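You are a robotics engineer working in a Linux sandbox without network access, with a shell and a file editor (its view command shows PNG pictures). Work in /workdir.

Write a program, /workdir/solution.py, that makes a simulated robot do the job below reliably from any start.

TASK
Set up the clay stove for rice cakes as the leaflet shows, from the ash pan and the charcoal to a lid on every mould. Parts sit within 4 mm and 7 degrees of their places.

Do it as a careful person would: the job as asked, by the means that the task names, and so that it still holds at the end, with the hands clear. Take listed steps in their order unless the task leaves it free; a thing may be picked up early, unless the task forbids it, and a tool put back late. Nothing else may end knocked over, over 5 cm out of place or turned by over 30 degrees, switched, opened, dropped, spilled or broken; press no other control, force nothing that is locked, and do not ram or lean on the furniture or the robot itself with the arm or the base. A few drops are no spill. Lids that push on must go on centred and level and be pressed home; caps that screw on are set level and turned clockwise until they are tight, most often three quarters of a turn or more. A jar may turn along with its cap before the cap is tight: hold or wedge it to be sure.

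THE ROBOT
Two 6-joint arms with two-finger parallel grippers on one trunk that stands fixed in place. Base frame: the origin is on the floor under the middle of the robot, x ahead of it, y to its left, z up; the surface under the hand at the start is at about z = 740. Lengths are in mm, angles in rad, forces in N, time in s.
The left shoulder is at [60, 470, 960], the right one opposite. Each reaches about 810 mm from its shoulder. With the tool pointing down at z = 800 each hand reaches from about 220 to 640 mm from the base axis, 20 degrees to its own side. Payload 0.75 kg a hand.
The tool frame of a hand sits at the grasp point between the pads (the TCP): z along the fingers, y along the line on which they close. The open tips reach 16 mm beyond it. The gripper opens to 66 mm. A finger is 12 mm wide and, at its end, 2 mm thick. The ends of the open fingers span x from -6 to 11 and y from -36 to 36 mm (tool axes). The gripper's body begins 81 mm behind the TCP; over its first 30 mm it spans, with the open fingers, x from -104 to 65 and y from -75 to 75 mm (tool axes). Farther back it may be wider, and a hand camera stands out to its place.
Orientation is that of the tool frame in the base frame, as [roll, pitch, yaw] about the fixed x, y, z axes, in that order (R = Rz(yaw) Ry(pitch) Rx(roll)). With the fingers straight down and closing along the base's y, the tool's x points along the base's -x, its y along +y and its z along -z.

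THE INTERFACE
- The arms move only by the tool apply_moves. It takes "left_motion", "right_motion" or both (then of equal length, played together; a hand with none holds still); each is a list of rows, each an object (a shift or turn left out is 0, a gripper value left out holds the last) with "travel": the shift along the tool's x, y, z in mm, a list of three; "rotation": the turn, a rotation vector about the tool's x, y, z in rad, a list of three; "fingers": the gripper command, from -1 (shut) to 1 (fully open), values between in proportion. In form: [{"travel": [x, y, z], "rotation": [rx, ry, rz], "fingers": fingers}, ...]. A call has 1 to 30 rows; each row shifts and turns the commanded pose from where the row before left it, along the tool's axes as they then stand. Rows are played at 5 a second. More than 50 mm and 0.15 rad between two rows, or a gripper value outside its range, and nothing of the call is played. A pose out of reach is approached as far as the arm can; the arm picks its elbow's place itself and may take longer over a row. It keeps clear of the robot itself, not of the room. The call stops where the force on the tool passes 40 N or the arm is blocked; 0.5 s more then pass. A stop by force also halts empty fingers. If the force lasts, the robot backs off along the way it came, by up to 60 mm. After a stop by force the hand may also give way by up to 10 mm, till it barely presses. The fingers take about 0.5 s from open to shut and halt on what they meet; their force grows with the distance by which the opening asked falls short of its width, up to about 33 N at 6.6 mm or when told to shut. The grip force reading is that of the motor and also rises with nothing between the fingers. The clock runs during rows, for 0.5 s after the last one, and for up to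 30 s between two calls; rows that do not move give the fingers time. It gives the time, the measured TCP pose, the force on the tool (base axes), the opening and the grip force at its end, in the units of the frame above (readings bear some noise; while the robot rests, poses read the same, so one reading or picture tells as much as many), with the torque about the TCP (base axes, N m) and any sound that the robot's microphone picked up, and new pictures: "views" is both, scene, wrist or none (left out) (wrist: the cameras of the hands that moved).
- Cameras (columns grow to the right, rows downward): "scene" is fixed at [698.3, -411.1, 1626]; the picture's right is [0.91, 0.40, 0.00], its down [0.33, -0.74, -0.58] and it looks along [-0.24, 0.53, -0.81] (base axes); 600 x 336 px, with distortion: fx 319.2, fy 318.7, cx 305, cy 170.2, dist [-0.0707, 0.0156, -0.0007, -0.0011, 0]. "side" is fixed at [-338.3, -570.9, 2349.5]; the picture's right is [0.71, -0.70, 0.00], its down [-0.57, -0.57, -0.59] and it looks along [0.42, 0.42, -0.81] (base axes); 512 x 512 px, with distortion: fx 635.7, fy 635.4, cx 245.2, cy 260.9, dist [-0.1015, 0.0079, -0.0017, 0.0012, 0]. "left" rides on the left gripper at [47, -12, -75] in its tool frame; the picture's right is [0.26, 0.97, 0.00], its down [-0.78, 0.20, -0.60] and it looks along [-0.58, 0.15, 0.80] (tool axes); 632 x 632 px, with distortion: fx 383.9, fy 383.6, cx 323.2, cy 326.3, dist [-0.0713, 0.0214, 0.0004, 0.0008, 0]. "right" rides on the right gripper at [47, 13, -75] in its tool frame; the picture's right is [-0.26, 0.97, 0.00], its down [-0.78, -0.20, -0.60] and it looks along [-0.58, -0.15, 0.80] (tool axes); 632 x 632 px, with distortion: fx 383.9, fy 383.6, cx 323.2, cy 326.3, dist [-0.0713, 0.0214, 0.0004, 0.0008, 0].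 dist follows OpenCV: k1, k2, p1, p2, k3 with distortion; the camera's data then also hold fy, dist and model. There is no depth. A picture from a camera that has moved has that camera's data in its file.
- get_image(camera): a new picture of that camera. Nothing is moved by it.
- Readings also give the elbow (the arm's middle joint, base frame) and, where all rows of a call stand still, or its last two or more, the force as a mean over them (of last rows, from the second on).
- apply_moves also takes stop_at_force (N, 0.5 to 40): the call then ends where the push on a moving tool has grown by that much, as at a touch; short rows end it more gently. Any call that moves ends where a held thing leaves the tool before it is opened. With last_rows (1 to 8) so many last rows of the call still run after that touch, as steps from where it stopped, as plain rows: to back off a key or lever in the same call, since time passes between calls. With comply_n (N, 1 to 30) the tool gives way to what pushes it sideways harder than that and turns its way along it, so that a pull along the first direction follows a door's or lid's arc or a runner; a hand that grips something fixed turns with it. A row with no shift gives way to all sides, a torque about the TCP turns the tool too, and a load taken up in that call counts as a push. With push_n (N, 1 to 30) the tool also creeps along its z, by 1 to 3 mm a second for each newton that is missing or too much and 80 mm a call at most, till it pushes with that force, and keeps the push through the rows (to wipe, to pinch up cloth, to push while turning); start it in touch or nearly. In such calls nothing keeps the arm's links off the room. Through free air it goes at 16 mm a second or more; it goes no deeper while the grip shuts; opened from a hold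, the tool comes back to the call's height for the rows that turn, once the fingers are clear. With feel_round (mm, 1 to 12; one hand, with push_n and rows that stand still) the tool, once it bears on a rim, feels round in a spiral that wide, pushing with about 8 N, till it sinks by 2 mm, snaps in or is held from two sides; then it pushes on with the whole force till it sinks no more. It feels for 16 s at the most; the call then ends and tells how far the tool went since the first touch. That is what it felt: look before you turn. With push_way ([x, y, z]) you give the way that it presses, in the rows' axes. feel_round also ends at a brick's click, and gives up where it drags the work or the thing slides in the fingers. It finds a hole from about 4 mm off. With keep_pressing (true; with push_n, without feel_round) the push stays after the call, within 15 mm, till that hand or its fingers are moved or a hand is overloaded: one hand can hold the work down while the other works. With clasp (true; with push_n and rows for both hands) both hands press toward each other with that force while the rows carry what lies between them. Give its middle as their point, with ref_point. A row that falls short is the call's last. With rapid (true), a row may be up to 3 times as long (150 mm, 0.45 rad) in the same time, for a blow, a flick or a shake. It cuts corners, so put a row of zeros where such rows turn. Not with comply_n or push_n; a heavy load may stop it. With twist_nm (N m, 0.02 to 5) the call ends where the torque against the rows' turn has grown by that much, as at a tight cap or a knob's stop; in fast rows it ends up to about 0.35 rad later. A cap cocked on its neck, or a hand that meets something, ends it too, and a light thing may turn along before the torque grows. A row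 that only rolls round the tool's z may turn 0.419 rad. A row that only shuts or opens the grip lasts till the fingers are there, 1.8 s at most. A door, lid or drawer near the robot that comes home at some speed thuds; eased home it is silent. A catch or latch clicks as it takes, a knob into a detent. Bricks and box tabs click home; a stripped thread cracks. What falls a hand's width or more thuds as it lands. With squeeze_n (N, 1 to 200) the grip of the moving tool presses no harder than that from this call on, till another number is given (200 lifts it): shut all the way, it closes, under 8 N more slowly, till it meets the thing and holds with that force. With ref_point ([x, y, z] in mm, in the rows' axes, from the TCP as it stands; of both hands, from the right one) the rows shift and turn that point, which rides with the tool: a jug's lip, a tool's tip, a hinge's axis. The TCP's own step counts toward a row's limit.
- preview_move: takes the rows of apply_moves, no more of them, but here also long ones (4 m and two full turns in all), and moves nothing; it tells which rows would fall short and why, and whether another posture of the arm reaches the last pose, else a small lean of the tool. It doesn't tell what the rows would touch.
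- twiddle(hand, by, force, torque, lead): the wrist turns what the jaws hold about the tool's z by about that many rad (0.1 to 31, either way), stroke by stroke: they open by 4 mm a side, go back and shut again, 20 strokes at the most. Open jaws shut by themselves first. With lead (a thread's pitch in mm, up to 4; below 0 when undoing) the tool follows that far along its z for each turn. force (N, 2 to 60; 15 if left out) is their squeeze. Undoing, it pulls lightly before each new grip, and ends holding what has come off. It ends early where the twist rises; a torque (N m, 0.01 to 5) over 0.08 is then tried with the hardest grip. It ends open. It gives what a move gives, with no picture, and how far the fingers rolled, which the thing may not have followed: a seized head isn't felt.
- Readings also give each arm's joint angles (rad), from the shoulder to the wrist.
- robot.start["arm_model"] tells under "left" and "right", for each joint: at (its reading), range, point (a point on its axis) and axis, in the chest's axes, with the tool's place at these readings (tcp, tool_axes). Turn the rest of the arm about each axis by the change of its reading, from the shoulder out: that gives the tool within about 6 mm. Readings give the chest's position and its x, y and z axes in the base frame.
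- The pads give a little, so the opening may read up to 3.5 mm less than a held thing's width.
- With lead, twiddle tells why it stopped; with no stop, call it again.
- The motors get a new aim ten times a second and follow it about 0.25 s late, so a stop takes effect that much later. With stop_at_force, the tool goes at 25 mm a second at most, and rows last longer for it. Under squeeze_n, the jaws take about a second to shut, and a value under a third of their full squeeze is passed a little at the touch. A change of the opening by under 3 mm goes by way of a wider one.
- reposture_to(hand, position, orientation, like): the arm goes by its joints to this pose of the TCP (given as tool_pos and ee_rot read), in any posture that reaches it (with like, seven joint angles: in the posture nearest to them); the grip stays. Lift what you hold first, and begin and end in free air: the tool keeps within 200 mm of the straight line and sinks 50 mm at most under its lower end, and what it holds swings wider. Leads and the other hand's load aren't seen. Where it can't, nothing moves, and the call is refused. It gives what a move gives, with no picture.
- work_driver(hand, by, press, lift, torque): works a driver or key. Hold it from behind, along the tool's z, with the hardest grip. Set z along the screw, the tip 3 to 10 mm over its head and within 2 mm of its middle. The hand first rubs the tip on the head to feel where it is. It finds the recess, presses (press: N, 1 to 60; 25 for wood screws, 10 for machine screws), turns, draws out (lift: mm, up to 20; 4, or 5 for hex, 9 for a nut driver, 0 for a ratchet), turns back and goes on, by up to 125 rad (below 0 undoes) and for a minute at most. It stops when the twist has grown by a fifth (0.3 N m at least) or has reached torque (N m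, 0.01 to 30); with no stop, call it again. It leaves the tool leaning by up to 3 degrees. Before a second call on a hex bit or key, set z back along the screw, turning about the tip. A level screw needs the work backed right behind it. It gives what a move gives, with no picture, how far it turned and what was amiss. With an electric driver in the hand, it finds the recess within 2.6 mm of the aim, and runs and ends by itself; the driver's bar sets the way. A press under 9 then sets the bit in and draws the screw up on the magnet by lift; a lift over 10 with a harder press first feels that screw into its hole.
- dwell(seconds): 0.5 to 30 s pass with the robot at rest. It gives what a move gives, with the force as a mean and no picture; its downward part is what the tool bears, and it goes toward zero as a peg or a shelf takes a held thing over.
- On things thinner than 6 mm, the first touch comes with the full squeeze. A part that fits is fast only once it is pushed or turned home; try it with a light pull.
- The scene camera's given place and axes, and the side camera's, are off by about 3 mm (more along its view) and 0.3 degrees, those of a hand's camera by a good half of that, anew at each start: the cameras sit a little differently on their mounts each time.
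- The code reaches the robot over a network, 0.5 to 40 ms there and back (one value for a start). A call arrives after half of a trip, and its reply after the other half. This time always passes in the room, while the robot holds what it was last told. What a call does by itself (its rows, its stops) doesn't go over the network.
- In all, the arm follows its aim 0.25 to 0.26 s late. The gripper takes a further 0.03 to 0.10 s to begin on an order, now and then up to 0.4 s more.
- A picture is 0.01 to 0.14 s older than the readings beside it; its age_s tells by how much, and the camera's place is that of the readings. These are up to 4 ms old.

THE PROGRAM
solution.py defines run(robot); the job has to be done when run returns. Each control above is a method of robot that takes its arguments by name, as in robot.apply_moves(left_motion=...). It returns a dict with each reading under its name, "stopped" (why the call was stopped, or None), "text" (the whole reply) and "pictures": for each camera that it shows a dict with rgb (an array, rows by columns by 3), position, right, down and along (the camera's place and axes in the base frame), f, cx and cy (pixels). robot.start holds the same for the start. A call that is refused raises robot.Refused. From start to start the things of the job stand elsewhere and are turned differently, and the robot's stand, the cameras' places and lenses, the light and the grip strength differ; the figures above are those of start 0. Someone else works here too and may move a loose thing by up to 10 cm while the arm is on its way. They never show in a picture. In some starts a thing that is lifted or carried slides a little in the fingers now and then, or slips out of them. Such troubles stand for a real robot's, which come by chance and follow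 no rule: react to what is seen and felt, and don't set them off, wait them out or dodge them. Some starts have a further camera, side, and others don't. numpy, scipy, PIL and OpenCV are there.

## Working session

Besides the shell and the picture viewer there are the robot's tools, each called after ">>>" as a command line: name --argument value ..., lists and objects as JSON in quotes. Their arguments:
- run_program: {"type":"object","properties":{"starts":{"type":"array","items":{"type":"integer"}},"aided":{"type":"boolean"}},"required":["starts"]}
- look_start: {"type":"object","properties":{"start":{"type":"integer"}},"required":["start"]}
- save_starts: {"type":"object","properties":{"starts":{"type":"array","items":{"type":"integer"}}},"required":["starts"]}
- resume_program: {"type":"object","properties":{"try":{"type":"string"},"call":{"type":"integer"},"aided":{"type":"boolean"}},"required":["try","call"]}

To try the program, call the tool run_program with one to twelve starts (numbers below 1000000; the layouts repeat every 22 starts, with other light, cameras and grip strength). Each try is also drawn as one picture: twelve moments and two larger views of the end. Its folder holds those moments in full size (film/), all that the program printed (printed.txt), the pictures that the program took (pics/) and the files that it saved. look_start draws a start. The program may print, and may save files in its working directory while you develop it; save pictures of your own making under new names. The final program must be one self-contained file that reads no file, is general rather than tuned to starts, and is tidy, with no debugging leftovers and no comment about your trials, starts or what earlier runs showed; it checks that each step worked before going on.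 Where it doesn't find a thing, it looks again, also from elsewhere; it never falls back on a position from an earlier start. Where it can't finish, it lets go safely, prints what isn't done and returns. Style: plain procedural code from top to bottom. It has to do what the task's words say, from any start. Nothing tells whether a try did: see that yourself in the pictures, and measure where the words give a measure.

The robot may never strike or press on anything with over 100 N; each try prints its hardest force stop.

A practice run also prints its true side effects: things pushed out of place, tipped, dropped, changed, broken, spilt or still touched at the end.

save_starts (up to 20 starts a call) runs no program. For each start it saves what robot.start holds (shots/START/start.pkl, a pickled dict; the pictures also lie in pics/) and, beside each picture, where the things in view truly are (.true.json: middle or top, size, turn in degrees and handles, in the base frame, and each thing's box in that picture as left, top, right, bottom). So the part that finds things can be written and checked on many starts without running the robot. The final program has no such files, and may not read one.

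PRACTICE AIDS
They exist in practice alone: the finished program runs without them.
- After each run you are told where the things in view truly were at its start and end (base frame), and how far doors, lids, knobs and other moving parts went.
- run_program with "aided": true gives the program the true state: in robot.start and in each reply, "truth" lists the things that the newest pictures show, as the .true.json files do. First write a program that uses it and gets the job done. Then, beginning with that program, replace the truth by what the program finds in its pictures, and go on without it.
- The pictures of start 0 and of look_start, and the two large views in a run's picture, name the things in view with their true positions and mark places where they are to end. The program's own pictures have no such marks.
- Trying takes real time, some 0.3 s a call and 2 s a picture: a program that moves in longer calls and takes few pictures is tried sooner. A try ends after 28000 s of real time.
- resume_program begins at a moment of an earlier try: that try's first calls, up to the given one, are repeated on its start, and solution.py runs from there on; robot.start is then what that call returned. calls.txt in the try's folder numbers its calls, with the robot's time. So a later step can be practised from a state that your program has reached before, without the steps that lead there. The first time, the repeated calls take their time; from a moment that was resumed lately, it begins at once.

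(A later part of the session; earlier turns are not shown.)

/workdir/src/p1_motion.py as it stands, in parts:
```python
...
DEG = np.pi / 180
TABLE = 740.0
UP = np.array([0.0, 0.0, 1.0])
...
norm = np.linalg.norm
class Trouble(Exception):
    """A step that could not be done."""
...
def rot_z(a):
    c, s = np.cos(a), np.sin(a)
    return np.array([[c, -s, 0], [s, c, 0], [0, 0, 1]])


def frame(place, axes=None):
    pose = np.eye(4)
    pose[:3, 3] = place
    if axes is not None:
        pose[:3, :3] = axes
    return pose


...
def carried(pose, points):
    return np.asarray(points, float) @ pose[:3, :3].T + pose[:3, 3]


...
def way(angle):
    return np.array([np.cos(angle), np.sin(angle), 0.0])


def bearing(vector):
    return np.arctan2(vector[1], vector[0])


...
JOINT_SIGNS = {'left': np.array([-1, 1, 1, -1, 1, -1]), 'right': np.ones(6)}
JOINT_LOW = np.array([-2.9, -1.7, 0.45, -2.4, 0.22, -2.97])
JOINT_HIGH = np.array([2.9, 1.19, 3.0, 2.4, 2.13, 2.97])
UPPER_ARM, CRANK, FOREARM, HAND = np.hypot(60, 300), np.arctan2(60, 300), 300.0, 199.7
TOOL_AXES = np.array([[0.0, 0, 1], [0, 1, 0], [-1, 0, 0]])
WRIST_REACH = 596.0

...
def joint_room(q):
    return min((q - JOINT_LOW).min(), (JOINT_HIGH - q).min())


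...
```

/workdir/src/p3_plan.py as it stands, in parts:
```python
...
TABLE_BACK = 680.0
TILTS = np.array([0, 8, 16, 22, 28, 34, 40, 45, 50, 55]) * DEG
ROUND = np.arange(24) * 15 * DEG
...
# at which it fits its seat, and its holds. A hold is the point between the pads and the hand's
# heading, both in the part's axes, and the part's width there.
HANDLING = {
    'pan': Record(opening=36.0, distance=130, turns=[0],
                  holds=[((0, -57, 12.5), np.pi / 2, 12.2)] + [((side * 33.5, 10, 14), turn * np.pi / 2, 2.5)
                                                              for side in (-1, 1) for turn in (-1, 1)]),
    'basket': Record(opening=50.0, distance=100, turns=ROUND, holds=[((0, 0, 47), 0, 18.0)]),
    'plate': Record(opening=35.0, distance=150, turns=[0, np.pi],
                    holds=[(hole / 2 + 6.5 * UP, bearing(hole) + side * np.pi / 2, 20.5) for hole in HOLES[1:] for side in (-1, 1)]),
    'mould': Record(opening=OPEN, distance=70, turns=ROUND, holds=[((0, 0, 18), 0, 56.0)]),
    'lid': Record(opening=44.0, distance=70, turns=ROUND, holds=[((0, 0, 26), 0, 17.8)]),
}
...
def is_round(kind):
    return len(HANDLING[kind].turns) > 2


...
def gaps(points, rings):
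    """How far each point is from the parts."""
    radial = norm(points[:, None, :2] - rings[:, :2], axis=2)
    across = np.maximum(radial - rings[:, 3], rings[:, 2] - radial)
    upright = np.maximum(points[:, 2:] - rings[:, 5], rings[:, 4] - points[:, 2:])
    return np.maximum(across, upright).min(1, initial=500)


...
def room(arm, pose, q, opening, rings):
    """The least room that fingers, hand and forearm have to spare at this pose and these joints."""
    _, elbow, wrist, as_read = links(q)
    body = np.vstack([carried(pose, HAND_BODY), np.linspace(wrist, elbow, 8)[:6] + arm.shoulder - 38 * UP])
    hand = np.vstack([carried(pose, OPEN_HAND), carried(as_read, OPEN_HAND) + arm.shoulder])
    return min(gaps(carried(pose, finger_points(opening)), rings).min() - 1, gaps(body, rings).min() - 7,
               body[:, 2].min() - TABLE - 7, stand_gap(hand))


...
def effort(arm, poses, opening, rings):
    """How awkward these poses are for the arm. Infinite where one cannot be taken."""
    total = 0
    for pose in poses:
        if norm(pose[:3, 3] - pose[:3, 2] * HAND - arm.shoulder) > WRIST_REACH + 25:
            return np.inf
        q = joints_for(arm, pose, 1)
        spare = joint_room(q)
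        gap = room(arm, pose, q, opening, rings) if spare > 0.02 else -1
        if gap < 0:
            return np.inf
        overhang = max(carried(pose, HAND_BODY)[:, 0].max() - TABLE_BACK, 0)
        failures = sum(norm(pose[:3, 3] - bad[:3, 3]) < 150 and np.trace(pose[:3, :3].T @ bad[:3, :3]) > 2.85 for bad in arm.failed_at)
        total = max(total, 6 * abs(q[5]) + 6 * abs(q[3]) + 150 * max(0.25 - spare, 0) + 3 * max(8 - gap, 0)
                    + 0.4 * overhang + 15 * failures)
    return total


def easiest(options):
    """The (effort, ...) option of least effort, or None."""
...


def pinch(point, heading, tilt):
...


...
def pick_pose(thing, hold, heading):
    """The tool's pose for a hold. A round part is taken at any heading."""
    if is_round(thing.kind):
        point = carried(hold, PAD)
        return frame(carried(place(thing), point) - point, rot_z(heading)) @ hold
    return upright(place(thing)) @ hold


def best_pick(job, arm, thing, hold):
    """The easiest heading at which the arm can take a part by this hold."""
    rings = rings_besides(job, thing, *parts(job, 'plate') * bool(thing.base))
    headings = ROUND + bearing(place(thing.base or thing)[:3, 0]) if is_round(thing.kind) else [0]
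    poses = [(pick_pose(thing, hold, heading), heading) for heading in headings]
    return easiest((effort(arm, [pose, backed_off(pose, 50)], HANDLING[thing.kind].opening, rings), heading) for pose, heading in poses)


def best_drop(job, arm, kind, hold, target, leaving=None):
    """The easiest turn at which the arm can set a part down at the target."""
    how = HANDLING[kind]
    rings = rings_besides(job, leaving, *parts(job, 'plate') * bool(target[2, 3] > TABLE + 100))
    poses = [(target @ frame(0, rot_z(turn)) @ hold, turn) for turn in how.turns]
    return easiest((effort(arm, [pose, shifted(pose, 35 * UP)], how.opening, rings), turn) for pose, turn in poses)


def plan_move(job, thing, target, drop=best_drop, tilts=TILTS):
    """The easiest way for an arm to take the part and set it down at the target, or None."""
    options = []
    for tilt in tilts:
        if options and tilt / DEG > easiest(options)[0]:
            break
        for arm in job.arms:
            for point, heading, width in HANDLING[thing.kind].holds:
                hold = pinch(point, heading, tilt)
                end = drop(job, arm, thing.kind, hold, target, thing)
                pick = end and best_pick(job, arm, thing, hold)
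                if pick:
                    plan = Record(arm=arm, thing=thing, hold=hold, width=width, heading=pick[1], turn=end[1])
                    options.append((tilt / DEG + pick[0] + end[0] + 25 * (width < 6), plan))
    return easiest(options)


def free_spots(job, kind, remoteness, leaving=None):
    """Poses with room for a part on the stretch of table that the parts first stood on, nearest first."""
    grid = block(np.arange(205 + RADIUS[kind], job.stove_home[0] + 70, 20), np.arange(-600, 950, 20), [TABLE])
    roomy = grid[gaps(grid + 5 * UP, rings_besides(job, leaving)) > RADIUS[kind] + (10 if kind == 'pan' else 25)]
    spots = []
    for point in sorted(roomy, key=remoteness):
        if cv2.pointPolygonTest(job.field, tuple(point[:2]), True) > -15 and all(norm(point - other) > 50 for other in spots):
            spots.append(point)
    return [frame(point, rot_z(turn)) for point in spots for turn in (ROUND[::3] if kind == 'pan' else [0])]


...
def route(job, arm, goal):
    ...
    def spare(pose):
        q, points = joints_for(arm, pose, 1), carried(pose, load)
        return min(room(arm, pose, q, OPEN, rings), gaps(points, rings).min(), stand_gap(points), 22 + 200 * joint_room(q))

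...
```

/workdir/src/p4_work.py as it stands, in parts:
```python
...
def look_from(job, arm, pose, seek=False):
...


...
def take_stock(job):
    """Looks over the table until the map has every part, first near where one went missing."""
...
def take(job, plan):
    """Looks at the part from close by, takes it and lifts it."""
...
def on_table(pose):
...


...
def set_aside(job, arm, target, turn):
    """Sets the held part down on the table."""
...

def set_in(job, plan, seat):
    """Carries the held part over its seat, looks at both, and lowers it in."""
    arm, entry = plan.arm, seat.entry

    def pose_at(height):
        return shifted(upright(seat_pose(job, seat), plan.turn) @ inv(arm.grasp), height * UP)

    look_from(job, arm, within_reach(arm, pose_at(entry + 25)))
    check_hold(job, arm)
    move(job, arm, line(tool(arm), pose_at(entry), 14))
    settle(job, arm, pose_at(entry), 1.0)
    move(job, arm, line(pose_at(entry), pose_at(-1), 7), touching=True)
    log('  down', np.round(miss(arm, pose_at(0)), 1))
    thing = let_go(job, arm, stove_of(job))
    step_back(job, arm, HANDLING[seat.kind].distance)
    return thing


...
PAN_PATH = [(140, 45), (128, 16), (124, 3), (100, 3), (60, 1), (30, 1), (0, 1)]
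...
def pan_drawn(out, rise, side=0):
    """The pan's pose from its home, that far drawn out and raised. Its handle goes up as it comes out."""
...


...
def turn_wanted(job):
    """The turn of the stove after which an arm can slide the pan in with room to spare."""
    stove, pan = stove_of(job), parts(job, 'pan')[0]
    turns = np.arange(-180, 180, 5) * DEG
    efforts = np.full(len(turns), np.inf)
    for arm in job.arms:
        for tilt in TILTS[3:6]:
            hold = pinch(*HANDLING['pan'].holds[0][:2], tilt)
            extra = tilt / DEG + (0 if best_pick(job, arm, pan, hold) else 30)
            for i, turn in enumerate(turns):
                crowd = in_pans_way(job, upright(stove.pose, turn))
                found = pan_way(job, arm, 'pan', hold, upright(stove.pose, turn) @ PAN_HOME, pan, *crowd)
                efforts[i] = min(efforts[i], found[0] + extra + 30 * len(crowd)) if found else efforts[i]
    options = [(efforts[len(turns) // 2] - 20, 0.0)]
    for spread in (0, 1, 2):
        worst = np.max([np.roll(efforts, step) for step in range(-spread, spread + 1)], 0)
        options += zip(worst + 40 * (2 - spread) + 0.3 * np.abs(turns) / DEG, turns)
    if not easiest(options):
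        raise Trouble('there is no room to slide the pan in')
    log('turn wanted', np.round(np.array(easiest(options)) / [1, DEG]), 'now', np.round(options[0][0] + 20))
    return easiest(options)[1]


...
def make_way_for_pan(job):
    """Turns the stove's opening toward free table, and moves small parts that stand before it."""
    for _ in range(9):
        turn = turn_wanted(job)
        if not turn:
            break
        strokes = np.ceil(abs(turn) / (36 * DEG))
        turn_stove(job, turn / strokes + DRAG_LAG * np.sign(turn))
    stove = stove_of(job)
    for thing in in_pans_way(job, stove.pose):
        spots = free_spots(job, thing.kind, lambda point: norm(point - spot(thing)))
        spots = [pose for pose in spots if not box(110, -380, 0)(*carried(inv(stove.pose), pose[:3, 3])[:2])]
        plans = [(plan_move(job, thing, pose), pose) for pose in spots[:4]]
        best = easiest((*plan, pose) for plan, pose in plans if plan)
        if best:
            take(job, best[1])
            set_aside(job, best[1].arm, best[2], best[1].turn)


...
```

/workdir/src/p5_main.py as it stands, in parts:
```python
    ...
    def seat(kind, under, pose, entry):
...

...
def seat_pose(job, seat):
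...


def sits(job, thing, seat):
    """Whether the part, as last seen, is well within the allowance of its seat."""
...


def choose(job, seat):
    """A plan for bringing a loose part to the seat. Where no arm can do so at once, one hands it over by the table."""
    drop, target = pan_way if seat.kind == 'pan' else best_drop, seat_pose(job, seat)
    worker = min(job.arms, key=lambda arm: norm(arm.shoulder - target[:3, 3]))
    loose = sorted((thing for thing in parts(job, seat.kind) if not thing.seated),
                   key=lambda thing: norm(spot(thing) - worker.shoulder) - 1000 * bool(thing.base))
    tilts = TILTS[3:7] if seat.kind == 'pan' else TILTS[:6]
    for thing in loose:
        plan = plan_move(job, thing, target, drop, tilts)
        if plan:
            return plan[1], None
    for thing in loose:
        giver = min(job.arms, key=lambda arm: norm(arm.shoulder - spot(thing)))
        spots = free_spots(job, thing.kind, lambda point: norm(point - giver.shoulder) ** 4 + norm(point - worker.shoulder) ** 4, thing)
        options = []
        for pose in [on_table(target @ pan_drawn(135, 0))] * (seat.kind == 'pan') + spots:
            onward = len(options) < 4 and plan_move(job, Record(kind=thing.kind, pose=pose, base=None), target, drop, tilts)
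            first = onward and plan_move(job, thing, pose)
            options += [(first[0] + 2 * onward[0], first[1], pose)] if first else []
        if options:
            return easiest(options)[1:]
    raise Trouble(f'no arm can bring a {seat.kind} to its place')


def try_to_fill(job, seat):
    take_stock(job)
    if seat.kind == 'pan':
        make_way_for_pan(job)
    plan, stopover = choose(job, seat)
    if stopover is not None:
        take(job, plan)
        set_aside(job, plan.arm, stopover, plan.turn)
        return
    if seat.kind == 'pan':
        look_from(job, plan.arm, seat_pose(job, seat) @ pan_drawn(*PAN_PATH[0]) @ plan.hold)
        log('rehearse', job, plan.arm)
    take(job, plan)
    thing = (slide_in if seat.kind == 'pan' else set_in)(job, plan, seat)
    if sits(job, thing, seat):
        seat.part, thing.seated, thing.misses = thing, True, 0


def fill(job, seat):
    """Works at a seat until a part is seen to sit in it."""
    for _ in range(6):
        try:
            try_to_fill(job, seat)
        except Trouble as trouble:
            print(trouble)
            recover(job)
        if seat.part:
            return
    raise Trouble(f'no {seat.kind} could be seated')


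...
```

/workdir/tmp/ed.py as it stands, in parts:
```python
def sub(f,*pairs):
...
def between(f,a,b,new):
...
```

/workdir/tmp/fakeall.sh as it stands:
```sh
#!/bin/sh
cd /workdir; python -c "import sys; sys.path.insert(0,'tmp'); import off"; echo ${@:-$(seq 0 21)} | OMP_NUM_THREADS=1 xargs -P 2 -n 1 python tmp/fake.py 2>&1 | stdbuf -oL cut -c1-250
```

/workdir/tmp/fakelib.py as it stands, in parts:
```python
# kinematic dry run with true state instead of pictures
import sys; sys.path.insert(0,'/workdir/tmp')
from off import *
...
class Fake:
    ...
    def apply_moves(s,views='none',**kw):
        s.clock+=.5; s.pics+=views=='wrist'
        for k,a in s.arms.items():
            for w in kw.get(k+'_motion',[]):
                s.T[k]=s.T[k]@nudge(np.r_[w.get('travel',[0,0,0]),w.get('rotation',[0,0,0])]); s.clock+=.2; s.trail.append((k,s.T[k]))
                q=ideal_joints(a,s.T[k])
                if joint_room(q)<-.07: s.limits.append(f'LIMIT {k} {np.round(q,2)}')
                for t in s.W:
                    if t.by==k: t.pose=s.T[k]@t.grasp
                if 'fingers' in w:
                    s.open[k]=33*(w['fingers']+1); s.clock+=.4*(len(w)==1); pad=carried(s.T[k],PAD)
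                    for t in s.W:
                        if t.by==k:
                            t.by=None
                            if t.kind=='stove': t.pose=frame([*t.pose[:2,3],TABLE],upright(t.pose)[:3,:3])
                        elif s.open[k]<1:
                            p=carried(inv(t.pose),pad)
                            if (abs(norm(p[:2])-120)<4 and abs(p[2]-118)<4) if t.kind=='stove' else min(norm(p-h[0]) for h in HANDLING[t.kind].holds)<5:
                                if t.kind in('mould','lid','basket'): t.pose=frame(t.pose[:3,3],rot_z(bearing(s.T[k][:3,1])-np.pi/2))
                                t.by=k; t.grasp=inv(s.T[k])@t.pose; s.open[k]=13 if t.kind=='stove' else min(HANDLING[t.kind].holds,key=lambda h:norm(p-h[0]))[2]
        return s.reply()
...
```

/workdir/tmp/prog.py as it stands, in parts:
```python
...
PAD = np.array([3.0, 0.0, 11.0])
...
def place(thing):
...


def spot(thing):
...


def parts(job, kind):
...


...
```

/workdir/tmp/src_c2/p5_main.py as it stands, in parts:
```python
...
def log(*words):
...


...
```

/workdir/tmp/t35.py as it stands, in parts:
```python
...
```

```bash
cd /workdir && sed -i "s/^    m=st\['arm_model'\]\[k\].*/    m=st['arm_model'][k]; print(k,np.round(m['range'],3).tolist())/" tmp/t35.py && python tmp/t35.py | cut -c1-700
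```

```text
left [[-3.054, 3.054], [-1.815, 1.222], [0.0, 0.0], [0.035, 3.107], [-3.054, 3.054], [-1.833, 2.199], [-3.054, 3.054]]
right [[-3.054, 3.054], [-1.815, 1.222], [0.0, 0.0], [0.035, 3.107], [-3.054, 3.054], [-1.833, 2.199], [-3.054, 3.054]]
758 1.17 30:691(e0.68 w0.77) 35:704(e0.71 w0.65) 40:715(e0.75 w0.53) 45:724(e0.79 w0.40) 50:731(e0.84 w0.26) 55:735(e0.89 w0.12) 60:736(e0.96 w-0.03) 65:735(e1.01 w-0.17) 70:729(e1.09 w-0.33) 75:720(e1.16 w-0.50)
758 1.24 30:700(e0.53 w0.85) 35:713(e0.57 w0.72) 40:725(e0.61 w0.60) 45:735(e0.65 w0.47) 50:743(e0.70 w0.34) 55:749(e0.74 w0.20) 60:752(e0.80 w0.06) 65:752(e0.86 w-0.09) 70:748(e0.93 w-0.25) 75:741(e1.00 w-0.41)
766 1.17 30:693(e0.65 w0.80) 35:706(e0.69 w0.68) 40:718(e0.72 w0.56) 45:727(e0.76 w0.43) 50:734(e0.82 w0.29) 55:739(e0.86 w0.15) 60:741(e0.92 w0.01) 65:740(e0.98 w-0.14) 70:735(e1.06 w-0.30) 75:727(e1.13 w-0.46)
766 1.24 30:701(e0.51 w0.87) 35:715(e0.54 w0.75) 40:727(e0.58 w0.63) 45:738(e0.62 w0.50) 50:746(e0.67 w0.36) 55:752(e0.72 w0.23) 60:756(e0.77 w0.09) 65:756(e0.83 w-0.06) 70:754(e0.89 w-0.21) 75:747(e0.97 w-0.38)
770 1.17 30:694(e0.64 w0.81) 35:707(e0.67 w0.69) 40:719(e0.71 w0.57) 45:729(e0.74 w0.44) 50:736(e0.80 w0.30) 55:741(e0.85 w0.17) 60:743(e0.91 w0.02) 65:743(e0.96 w-0.13) 70:738(e1.04 w-0.29) 75:730(e1.11 w-0.45)
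770 1.24 30:702(e0.49 w0.89) 35:716(e0.53 w0.77) 40:728(e0.57 w0.64) 45:739(e0.60 w0.51) 50:747(e0.66 w0.38) 55:754(e0.70 w0.24) 60:757(e0.76 w0.10) 65:758(e0.82 w-0.05) 70:756(e0.88 w-0.20) 75:750(e0.95 w-0.36)
0 ['m694']; 1 ['m702']; 2 ['l738', 'm699']; 3 ['l703']; 4 []; 5 ['m694', 'l688', 'm683']; 6 ['m710']; 7 ['l735']; 8 ['l719', 'm695']; 9 ['l738', 'm683']; 10 ['m707', 'm695']; 11 ['l722']; 12 ['m682']; 13 ['l726']; 14 ['m694']; 15 ['m722']; 16 []; 17 ['l707']; 18 ['l700']; 19 []; 20 ['l729']; 21 ['m692']; 
```

```bash
cd /workdir && python - <<'E'
import sys; sys.path.insert(0,'/workdir/tmp')
from ed import *
sub('src/p1_motion.py',"JOINT_LOW = np.array([-2.9, -1.7, 0.45, -2.4, 0.22, -2.97])","JOINT_LOW = np.array([-2.9, -1.7, 0.42, -2.4, 0.16, -2.97])","np.array([2.9, 1.19, 3.0, 2.4, 2.13, 2.97])","np.array([2.9, 1.218, 3.0, 2.4, 2.15, 2.97])","WRIST_REACH = 596.0","WRIST_REACH = 602.0")
sub('src/p3_plan.py',"TILTS = np.array([0, 8, 16, 22, 28, 34, 40, 45, 50, 55]) * DEG","TILTS = np.array([0, 8, 16, 22, 28, 32, 36, 40, 43, 46, 49, 52, 55]) * DEG",
"holds=[((0, 0, 18), 0, 56.0)]","holds=[((0, 0, 18), 0, 56.0), ((-3, 0, 19.5), 0, 56.0)]","holds=[((0, 0, 26), 0, 17.8)]","holds=[((0, 0, 26), 0, 17.8), ((-3, 0, 30), 0, 17.8)]",
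"# heading, both in the part's axes, and the part's width there.","# heading, both in the part's axes, and the part's width there. Holds after the first one of a pan,\n# mould or lid only serve to fetch it from an awkward place.",
"gaps(body, rings).min() - 7,\n               body[:, 2].min() - TABLE - 7,","gaps(body, rings).min() - 4,\n               body[:, 2].min() - TABLE - 4,",
"if spare > 0.02 else -1","if spare > 0 else -1","3 * max(8 - gap, 0)","3 * max(11 - gap, 0)",
"point = carried(hold, PAD)\n","point = carried(hold, PAD) * UP\n",
"""    headings = ROUND + bearing(place(thing.base or thing)[:3, 0]) if is_round(thing.kind) else [0]
""","""    headings = headings_for(arm, spot(thing), hold, bearing(place(thing.base or thing)[:3, 0])) if is_round(thing.kind) else [0]
""",
"def best_pick(","""def headings_for(arm, point, hold, zero):
    \"\"\"Headings to try at a round part. A hand that is much tilted has to point away from its shoulder.\"\"\"
    if hold[2, 2] < -np.cos(30 * DEG):
        return ROUND + zero
    return bearing(point - arm.shoulder) + np.arange(-56, 57, 7) * DEG


def best_pick(""",
"""    poses = [(target @ frame(0, rot_z(turn)) @ hold, turn) for turn in how.turns]
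""","""    zero = bearing(target[:3, 0])
    turns = headings_for(arm, target[:3, 3], hold, zero) - zero if is_round(kind) else how.turns
    poses = [(target @ frame(0, rot_z(turn)) @ hold, turn) for turn in turns]
""",
"turns=ROUND","turns=None","    return len(HANDLING[kind].turns) > 2","    return HANDLING[kind].turns is None",
"22 + 200 * joint_room(q))","22 + 400 * joint_room(q))")
between('src/p3_plan.py','def plan_move(','def free_spots','''def ways_to_take(job, thing, tilts, fetching):
    """The ways in which an arm can take the part, by growing tilt, each with its effort."""
    holds = HANDLING[thing.kind].holds
    proper = len(holds) if thing.kind == 'plate' else 1
    for tilt in tilts:
        for arm in job.arms:
            for i, (point, heading, width) in enumerate(holds if fetching else holds[:proper]):
                hold = pinch(point, heading, tilt)
                pick = best_pick(job, arm, thing, hold)
                if pick:
                    yield tilt / DEG + pick[0] + 12 * (i >= proper), Record(arm=arm, thing=thing, hold=hold, width=width, heading=pick[1], tilt=tilt)


def plan_move(job, ways, target, drop=best_drop):
    """The easiest of these ways to take a part that also lets it be set down at the target, or None."""
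    options = []
    for cost, plan in ways:
        if options and plan.tilt / DEG + 15 > easiest(options)[0]:
            break
        end = drop(job, plan.arm, plan.thing.kind, plan.hold, target, plan.thing)
        if end:
            options.append((cost + end[0], Record(**vars(plan), turn=end[1], target=target)))
    return easiest(options)


def fetches(job, thing):
    """The easiest ways to take a part only to set it down elsewhere on the table."""
    return sorted(sorted(ways_to_take(job, thing, TILTS, True), key=lambda way: way[0])[:10], key=lambda way: way[1].tilt)


''')
sub('src/p4_work.py',"""        plans = [(plan_move(job, thing, pose), pose) for pose in spots[:4]]
        best = easiest((*plan, pose) for plan, pose in plans if plan)
        if best:
            take(job, best[1])
            set_aside(job, best[1].arm, best[2], best[1].turn)
""","""        ways = fetches(job, thing)
        best = easiest(filter(None, (plan_move(job, ways, pose) for pose in spots[:6])))
        if best:
            shift_part(job, best[1])
""","def set_in(job","""def shift_part(job, plan):
    take(job, plan)
    set_aside(job, plan.arm, plan.target, plan.turn)


def set_in(job""","for tilt in TILTS[3:6]:","for tilt in TILTS[3:5]:")
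between('src/p5_main.py','def choose(','def fill(','''def choose(job, seat):
    """A plan that brings a loose part to the seat or, if no arm can, to a spot from which one can."""
    drop, target = pan_way if seat.kind == 'pan' else best_drop, seat_pose(job, seat)
    worker = min(job.arms, key=lambda arm: norm(arm.shoulder - target[:3, 3]))
    loose = sorted((thing for thing in parts(job, seat.kind) if not thing.seated),
                   key=lambda thing: norm(spot(thing) - worker.shoulder) - 1000 * bool(thing.base))
    tilts = TILTS[3:7] if seat.kind == 'pan' else TILTS[:6]
    for thing in loose:
        best = plan_move(job, ways_to_take(job, thing, tilts, False), target, drop)
        if best:
            return best[1], True
    for thing in loose:
        ways, options = fetches(job, thing), []
        giver = easiest(ways)[1].arm if ways else worker
        spots = free_spots(job, thing.kind, lambda point: norm(point - giver.shoulder) ** 4 + norm(point - worker.shoulder) ** 4, thing)
        for pose in [on_table(target @ pan_drawn(135, 0))] * (seat.kind == 'pan') + spots:
            first = len(options) < 4 and plan_move(job, ways, pose)
            moved = Record(kind=thing.kind, pose=pose, base=None)
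            onward = first and plan_move(job, ways_to_take(job, moved, tilts, False), target, drop)
            options += [(first[0] + 2 * onward[0], first[1])] if onward else []
        if options:
            return easiest(options)[1], False
    raise Trouble(f'no arm can bring a {seat.kind} to its place')


def try_to_fill(job, seat):
    take_stock(job)
    if seat.kind == 'pan':
        make_way_for_pan(job)
    plan, direct = choose(job, seat)
    if not direct:
        return shift_part(job, plan)
    if seat.kind == 'pan':
        look_from(job, plan.arm, plan.target @ pan_drawn(*PAN_PATH[0]) @ plan.hold)
        log('rehearse', job, plan.arm)
    take(job, plan)
    thing = (slide_in if seat.kind == 'pan' else set_in)(job, plan, seat)
    if sits(job, thing, seat):
        seat.part, thing.seated, thing.misses = thing, True, 0


''')
sub('tmp/fakelib.py',"if joint_room(q)<-.07:","if joint_room(q)<-.03:")
E
./build.sh; time timeout 570 tmp/fakeall.sh 2 6 7 9 10 12 13 15 20 1 18 8
```

```text
2 t 491 cpu 13 moved [15. 14.] door 107 in 16 drags -32 -35 | L28 L0 L0 L0 L0 L0 L8 R8 L0 R43 L0 R8 L0 L0 L0 L8 L32 L32 R0 L0 {'no arm can bring a lid to its place [[643.0, 17.0]]': 1} 
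6 t 566 cpu 17 moved [0. 0.] door 89 in 17 drags  | L22 L0 L0 L0 L0 L22 R0 L0 R0 L0 R43 L0 R0 L0 L0 L16 L16 L16 R0 L0 R0 L0 R8 L0  
7 t 391 cpu 10 moved [ 8. 19.] door 117 in 15 drags -32 -30 | L28 L0 L0 L0 L0 L0 L0 L16 L16 L28 L0 L0 L0 L28 R0 L0 L43 {'the fingers missed the lid [[667.0, 55.0], [467.0, -170.0]]': 1} 
9 t 496 cpu 13 moved [2. 1.] door 115 in 17 drags -32 -20 -15 | L32 L0 L0 L0 L0 L0 L8 L22 L32 R0 L0 L0 L0 L0 L16 L32 R49 L0 R0 L0  
10 t 489 cpu 12 moved [-1.  9.] door 118 in 17 drags -30 -30 | L0 L28 L0 L0 L0 L0 L16 L0 L32 L36 L0 R8 L0 L0 L0 L0 L28 L32 L28 R0 L0  
12 t 511 cpu 12 moved [ 1. 15.] door 127 in 17 drags -32 -22 | L32 L0 L0 L0 L0 L8 L28 R0 L0 R0 L8 R32 L0 L0 L0 L0 L8 L32 L32 R0 L0  
13 t 525 cpu 12 moved [-14.   1.] door 117 in 17 drags -35 -30 | L22 L0 L0 L22 L0 L0 L0 L22 L32 R0 L8 L0 L0 L28 L40 L0 R0 L0 R0 L0 R0 L0  
15 t 306 cpu 7 moved [ 6. 20.] door 114 in 9 drags -35 -30 | L28 L0 L0 L0 L0 L0 L28 R0 L0 R28 L0 {'no arm can bring a mould to its place [[667.0, 79.0]]': 1} 
1 t 471 cpu 7 moved [  8. -24.] door 76 in 17 drags 27 22 25 | L28 L16 L16 R16 R28 R32 R16 R0 R16 R32 R16 L28 R32 R22 R0 R0 R16  
20 t 549 cpu 14 moved [17. 18.] door 103 in 16 drags -25 -25 -30 | L0 L28 L0 L0 L0 L0 L0 L22 L28 R0 L0 R28 L0 L0 L0 L32 R0 L0 R0 L0 R0 L0 {'no arm can bring a lid to its place [[674.0, 77.0]]': 1} 
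8 t 476 cpu 12 moved [18. 12.] door 115 in 16 drags -28 -35 | L22 L0 L0 L0 L0 L0 L8 L28 L32 R40 L0 L0 L0 L0 L40 L0 R0 L0 R0 L0 {'no arm can bring a lid to its place [[658.0, 243.0]]': 1} 
18 t 652 cpu 22 moved [0. 0.] door -180 in 17 drags  | L0 L28 L8 L0 L8 R0 L0 R0 L0 R16 L8 R0 L28 R0 L22 R8 L8 L16 L0 L22 L32 R36 L28 R8 L28 R43 L8  
real	1m24.148s
user	2m42.553s
sys	0m0.715s
```

```bash
cd /workdir && wc -l src/*.py && cat src/p1_motion.py
```

```text
   44 src/dev.py
   17 src/devlog.py
  332 src/p1_motion.py
  521 src/p2_vision.py
  227 src/p3_plan.py
  376 src/p4_work.py
  105 src/p5_main.py
 1622 total
"""Sets up the clay stove: ash pan, charcoal basket, mould plate, seven moulds, seven lids.

Lengths are in mm and angles in rad. Poses are 4 x 4 matrices in the base frame.
The hand cameras find the parts and, while they do, calibrate the arms.
"""
from types import SimpleNamespace as Record

import cv2
import numpy as np
from scipy.spatial.transform import Rotation

DEG = np.pi / 180
TABLE = 740.0
UP = np.array([0.0, 0.0, 1.0])
inv = np.linalg.inv
norm = np.linalg.norm


class Trouble(Exception):
    """A step that could not be done."""


# ---------------------------------------------------------------- poses

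def rot_x(a):
    c, s = np.cos(a), np.sin(a)
    return np.array([[1, 0, 0], [0, c, -s], [0, s, c]])


def rot_y(a):
    c, s = np.cos(a), np.sin(a)
    return np.array([[c, 0, s], [0, 1, 0], [-s, 0, c]])


def rot_z(a):
    c, s = np.cos(a), np.sin(a)
    return np.array([[c, -s, 0], [s, c, 0], [0, 0, 1]])


def frame(place, axes=None):
    pose = np.eye(4)
    pose[:3, 3] = place
    if axes is not None:
        pose[:3, :3] = axes
    return pose


def nudge(step):
    """The pose of a shift and a rotation vector."""
    return frame(step[:3], cv2.Rodrigues(np.array(step[3:], float))[0])


def step_of(pose):
    return np.r_[pose[:3, 3], Rotation.from_matrix(pose[:3, :3]).as_rotvec()]


def adjoint(pose):
    """Turns a small step given in this pose's own axes into one in the axes that hold it."""
    axes = pose[:3, :3]
    return np.block([[axes, np.cross(pose[:3, 3], axes.T).T], [np.zeros((3, 3)), axes]])


def carried(pose, points):
    return np.asarray(points, float) @ pose[:3, :3].T + pose[:3, 3]


def shifted(pose, by):
    return frame(by) @ pose


def spun(pose, point, angle):
    """The pose, turned about the vertical through a point."""
    return frame(point, rot_z(angle)) @ frame(-point) @ pose


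def wrap(angle, period=2 * np.pi):
    return (angle + period / 2) % period - period / 2


def way(angle):
    return np.array([np.cos(angle), np.sin(angle), 0.0])


def bearing(vector):
    return np.arctan2(vector[1], vector[0])


def lean_of(pose):
    return np.arccos(np.clip(pose[2, 2], -1, 1))


def hand_axes(heading, tilt):
    """Fingers down, camera looking toward the heading, finger tips swung that way by the tilt."""
    return rot_z(heading) @ rot_y(-tilt) @ np.diag([-1.0, 1.0, -1.0])


# ---------------------------------------------------------------- arm model

SHOULDERS = {'left': np.array([60.0, 470.0, 960.0]), 'right': np.array([60.0, -470.0, 960.0])}
JOINT_SIGNS = {'left': np.array([-1, 1, 1, -1, 1, -1]), 'right': np.ones(6)}
JOINT_LOW = np.array([-2.9, -1.7, 0.42, -2.4, 0.16, -2.97])
JOINT_HIGH = np.array([2.9, 1.218, 3.0, 2.4, 2.15, 2.97])
UPPER_ARM, CRANK, FOREARM, HAND = np.hypot(60, 300), np.arctan2(60, 300), 300.0, 199.7
TOOL_AXES = np.array([[0.0, 0, 1], [0, 1, 0], [-1, 0, 0]])
WRIST_REACH = 602.0

# Spread of an arm's unknown errors: joint zeros, joint scales, sag per N m, sag per N m of
# the load, shoulder place and lean, link lengths, tool place and lean, and a local rest.
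ERROR_SPREAD = np.r_[np.array([1, 1, 1.2, 2.5, 2.5, 2.5]) * DEG, np.full(6, 0.004),
                     np.array([0.1, 0.15, 0.6, 0.6]) * DEG, np.array([0.15, 0.2, 0.8, 0.8]) * DEG,
                     [10, 10, 10, 0.3 * DEG, 0.3 * DEG], [3, 3], [2, 2, 2, 0.3 * DEG, 0.3 * DEG],
                     np.full(3, 0.6), np.full(3, 0.12 * DEG)]
ERRORS = len(ERROR_SPREAD)


def links(q, longer=(0.0, 0.0)):
    """Joint axes, elbow, wrist and tool pose, from the shoulder."""
    waist = rot_z(q[0])
    upper = waist @ rot_y(q[1] + CRANK)
    elbow = upper[:, 2] * (UPPER_ARM + longer[0])
    fore = waist @ rot_y(q[1] + q[2] - np.pi / 2)
    wrist = elbow + fore[:, 0] * (FOREARM + longer[1])
    hand = fore @ rot_x(q[3]) @ rot_y(q[4])
    axes = np.array([UP, waist[:, 1], waist[:, 1], fore[:, 0], hand[:, 1], hand[:, 0]])
    return axes, elbow, wrist, frame(wrist + hand[:, 0] * HAND, hand @ rot_x(q[5]) @ TOOL_AXES)


def ideal_pose(arm, q):
    return shifted(links(q)[3], arm.shoulder)


def ideal_joints(arm, pose):
    wrist = pose[:3, 3] - pose[:3, 2] * HAND - arm.shoulder
    span = np.clip(norm(wrist), 50, UPPER_ARM + FOREARM - 0.1)
    waist = bearing(wrist)
    rise = np.arccos((UPPER_ARM ** 2 + span ** 2 - FOREARM ** 2) / (2 * UPPER_ARM * span))
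    shoulder = np.arctan2(np.hypot(wrist[0], wrist[1]), wrist[2]) - rise - CRANK
    elbow = np.arccos((span ** 2 - UPPER_ARM ** 2 - FOREARM ** 2) / (2 * UPPER_ARM * FOREARM)) + CRANK
    m = (rot_z(waist) @ rot_y(shoulder + elbow - np.pi / 2)).T @ pose[:3, :3] @ TOOL_AXES.T
    return np.array([waist, shoulder, elbow, np.arctan2(m[1, 0], -m[2, 0]),
                     np.arccos(np.clip(m[0, 0], -1, 1)), np.arctan2(m[0, 1], m[0, 2])])


def torques(arm, q):
    """Joint torques (N m) from the arm's own weight and from its load."""
    axes, elbow, wrist, tool = links(q)
    pivots = np.array([np.zeros(3), np.zeros(3), elbow, wrist, wrist, wrist])

    def of(mass, place, joints):
        lever = (place - pivots) / 1000
        return 9.81 * mass * (axes[:, 1] * lever[:, 0] - axes[:, 0] * lever[:, 1]) * (np.arange(6) < joints)

    own = of(0.8, 0.7 * elbow, 2) + of(0.7, 0.45 * elbow + 0.55 * wrist, 3) + of(0.75, carried(tool, [-8, 0, -110]), 6)
    load = of(arm.held.mass, carried(tool, arm.grasp[:3, 3]), 6) if arm.held else np.zeros(6)
    return own, load


def true_pose(arm, q, errors=None, weight=None):
    """Where the tool truly is at these joint readings, by the calibration so far."""
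    e = arm.errors if errors is None else errors
    own, load = weight or torques(arm, q)
    bent = q + e[:6] + e[6:12] * (q - [0, 0.3, 1.7, 0, 1.2, 0])
    bent[1:5] += e[12:16] * (own - [0, 6, 2.7, 0, 0, 0])[1:5] + e[16:20] * load[1:5]
    base = nudge(np.r_[arm.shoulder + e[20:23], e[23:25], 0])
    return base @ links(bent, e[25:27])[3] @ nudge(np.r_[e[27:32], 0] + e[32:])


def joints_for(arm, pose, rounds=3):
    """Joint readings that put the tool truly at this pose."""
    aim = pose
    for _ in range(rounds):
        q = ideal_joints(arm, aim)
        aim = ideal_pose(arm, q) @ inv(true_pose(arm, q)) @ pose
    return ideal_joints(arm, aim)


def joint_room(q):
    return min((q - JOINT_LOW).min(), (JOINT_HIGH - q).min())


def within_reach(arm, pose):
    """The pose, drawn toward the shoulder as far as the arm's length demands."""
    wrist = pose[:3, 3] - pose[:3, 2] * HAND - arm.shoulder
    beyond = norm(wrist[:2]) - np.sqrt(max((WRIST_REACH - 8) ** 2 - wrist[2] ** 2, 1e4))
    return shifted(pose, -max(beyond, 0) * way(bearing(wrist)))


def tool(arm):
    return true_pose(arm, arm.q)


# ---------------------------------------------------------------- moving

# A joint comes to rest short of its command by: a constant, friction, sag, friction that
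# grows with the weight, and sag from the load. These are first guesses; the arm learns its own.
LAG_GUESS = DEG * np.array([[0, 0.2, 0, 0, 0], [0, 0.2, -0.1, 0.16, -0.9], [0, 0.25, 0, 0.08, -0.9],
                            [0, 0.25, 0, 0, -1.5], [0, 0.4, 0, 0, -1.5], [0, 0.3, 0, 0, 0]])
LAG_SPREAD = DEG * np.array([0.4, 0.15, 0.08, 0.04, 0.5])
STICKING = 0.12 * DEG


def new_arm(name):
    return Record(name=name, shoulder=SHOULDERS[name], errors=np.zeros(ERRORS), held=None, grasp=None,
                  lag=LAG_GUESS.copy(), lag_doubt=np.tile(np.diag(LAG_SPREAD ** 2), (6, 1, 1)),
                  going=np.zeros(6), adrift=True, white=np.full(3, 170.0), mount=None, mount_known=False,
                  looked_from=np.eye(4), view=None, parked=False, failed_at=[])


def note(job, reply):
    job.reply = reply
    for arm in job.arms:
        arm.q = np.delete(reply[arm.name + '_joint angles'], 2) * JOINT_SIGNS[arm.name]
        arm.opening = reply[arm.name + '_opening']


def read_pose(job, arm):
    turn = Rotation.from_euler('xyz', job.reply[arm.name + '_ee_rot'])
    return frame(job.reply[arm.name + '_tool_pos'], turn.as_matrix())


def lag_terms(arm, q, going):
    own, load = torques(arm, q)
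    return np.c_[np.ones(6), going, own, going * np.abs(own), load]


def learn_lag(arm, driven):
    terms = lag_terms(arm, arm.q, arm.going)
    for j in np.flatnonzero(driven):
        doubt = arm.lag_doubt[j] + np.diag([0.06 * DEG, 0.04 * DEG, 0, 0, 0]) ** 2
        gain = doubt @ terms[j] / (terms[j] @ doubt @ terms[j] + (0.1 * DEG) ** 2)
        arm.lag[j] += gain * np.clip(arm.command[j] - arm.q[j] - terms[j] @ arm.lag[j], -DEG, DEG)
        arm.lag_doubt[j] = doubt - np.outer(gain, terms[j] @ doubt)


def anchor(job, arm):
    """Makes the arm's command known again by sending it to where it is. For free air only."""
    command = np.clip(arm.q, JOINT_LOW, JOINT_HIGH)
    command += (lag_terms(arm, command, np.zeros(6)) * arm.lag).sum(1)
    pose = ideal_pose(arm, command)
    try:
        note(job, job.robot.reposture_to(hand=arm.name, position=pose[:3, 3].tolist(),
                                         orientation=Rotation.from_matrix(pose[:3, :3]).as_euler('xyz').tolist(),
                                         like=np.insert(command * JOINT_SIGNS[arm.name], 2, 0).tolist()))
    except job.robot.Refused:
        return
    arm.command, arm.adrift = command, False


def play(job, arm, commands, opening=None, picture=False):
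    """Plays joint commands as rows. Returns False where the arm was stopped or fell short."""
    rows = []
    for command in commands:
        whole = step_of(inv(ideal_pose(arm, arm.command)) @ ideal_pose(arm, command))
        parts = int(max(norm(whole[:3]) / 47, norm(whole[3:]) / 0.142)) + 1
        poses = [ideal_pose(arm, q) for q in np.linspace(arm.command, command, parts + 1)]
        for step in (step_of(inv(a) @ b) for a, b in zip(poses, poses[1:])):
            rows.append({'travel': step[:3].tolist(), 'rotation': step[3:].tolist()})
        arm.command = command
    rows += [{}] * picture
    if opening is not None:
        rows[0]['fingers'] = opening / 33 - 1
    while rows:
        views = 'wrist' if picture and len(rows) <= 30 else 'none'
        note(job, job.robot.apply_moves(**{arm.name + '_motion': rows[:30]}, views=views))
        rows = rows[30:]
        if job.reply['stopped'] or 'out of reach' in job.reply['text']:
            arm.command, arm.adrift = ideal_joints(arm, read_pose(job, arm)), True
            return False
    return True


def follow(job, arm, poses, touching=False, **options):
    """Leads the tool through true poses, commanding each joint beyond its friction."""
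    expected, command, commands = arm.q.copy(), arm.command.copy(), []
    driven = np.zeros(6, bool)
    for pose in poses:
        q = joints_for(arm, pose)
        moves = np.abs(q - expected) > STICKING
        arm.going = np.where(moves, np.sign(q - expected), arm.going)
        expected = np.where(moves, q, expected)
        command = np.where(moves, q + (lag_terms(arm, q, arm.going) * arm.lag).sum(1), command)
        commands.append(command)
        driven |= moves
    arm.parked = False
    done = play(job, arm, commands, **options)
    if done and not touching and not arm.adrift:
        learn_lag(arm, driven)
    return done


def eased(count):
    """Shares of a way that start and end gently."""
    pace = np.minimum(1, 0.45 * np.minimum(np.arange(count) + 1, count - np.arange(count)))
    return np.cumsum(pace) / pace.sum()


def line(start, end, pace=20.0):
    turn = step_of(inv(start) @ end)[3:]
    shift = end[:3, 3] - start[:3, 3]
    count = int(max(norm(shift) / pace, norm(turn) / 0.09) + 0.6) + 1
    return [shifted(start @ nudge(np.r_[0, 0, 0, turn * t]), shift * t) for t in eased(count)]


def swing(arm, start, end, pace=42.0):
    """A way round the shoulder on which height, tilt and wrist roll change evenly."""
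    def numbers(pose):
        wrist = pose[:3, 3] - pose[:3, 2] * HAND - arm.shoulder
        own = rot_z(-bearing(wrist)) @ pose[:3, :3]
        lean = np.cross(-UP, own[:, 2])
        lean *= np.arccos(np.clip(-own[2, 2], -1, 1)) / max(norm(lean), 1e-9)
        upright = nudge(np.r_[0, 0, 0, -lean])[:3, :3] @ own
        return np.r_[bearing(wrist), norm(wrist[:2]), pose[2, 3], lean[:2], bearing(-upright[:, 0])]

    def pose_at(n):
        axes = rot_z(n[0]) @ nudge([0, 0, 0, n[3], n[4], 0])[:3, :3] @ hand_axes(n[5], 0)
        place = arm.shoulder + n[1] * way(n[0]) + axes[:, 2] * HAND
        return frame([place[0], place[1], n[2]], axes)

    a, b = numbers(start), numbers(end)
    gap = b - a
    length = norm([gap[0] * max(a[1], b[1]), gap[1], gap[2]]) + HAND * norm(gap[3:5])
    count = int(max(length / pace, norm([gap[0] + gap[5], gap[3], gap[4]]) / 0.13) + 1.5) + 1
    return [pose_at(a + gap * t) for t in eased(count)]


def miss(arm, pose):
    return tool(arm)[:3, 3] - pose[:3, 3]


def grip(job, arm, opening):
    """Sets the fingers to an opening and gives them time."""
    note(job, job.robot.apply_moves(**{arm.name + '_motion': [{'fingers': opening / 33 - 1}]}))
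```

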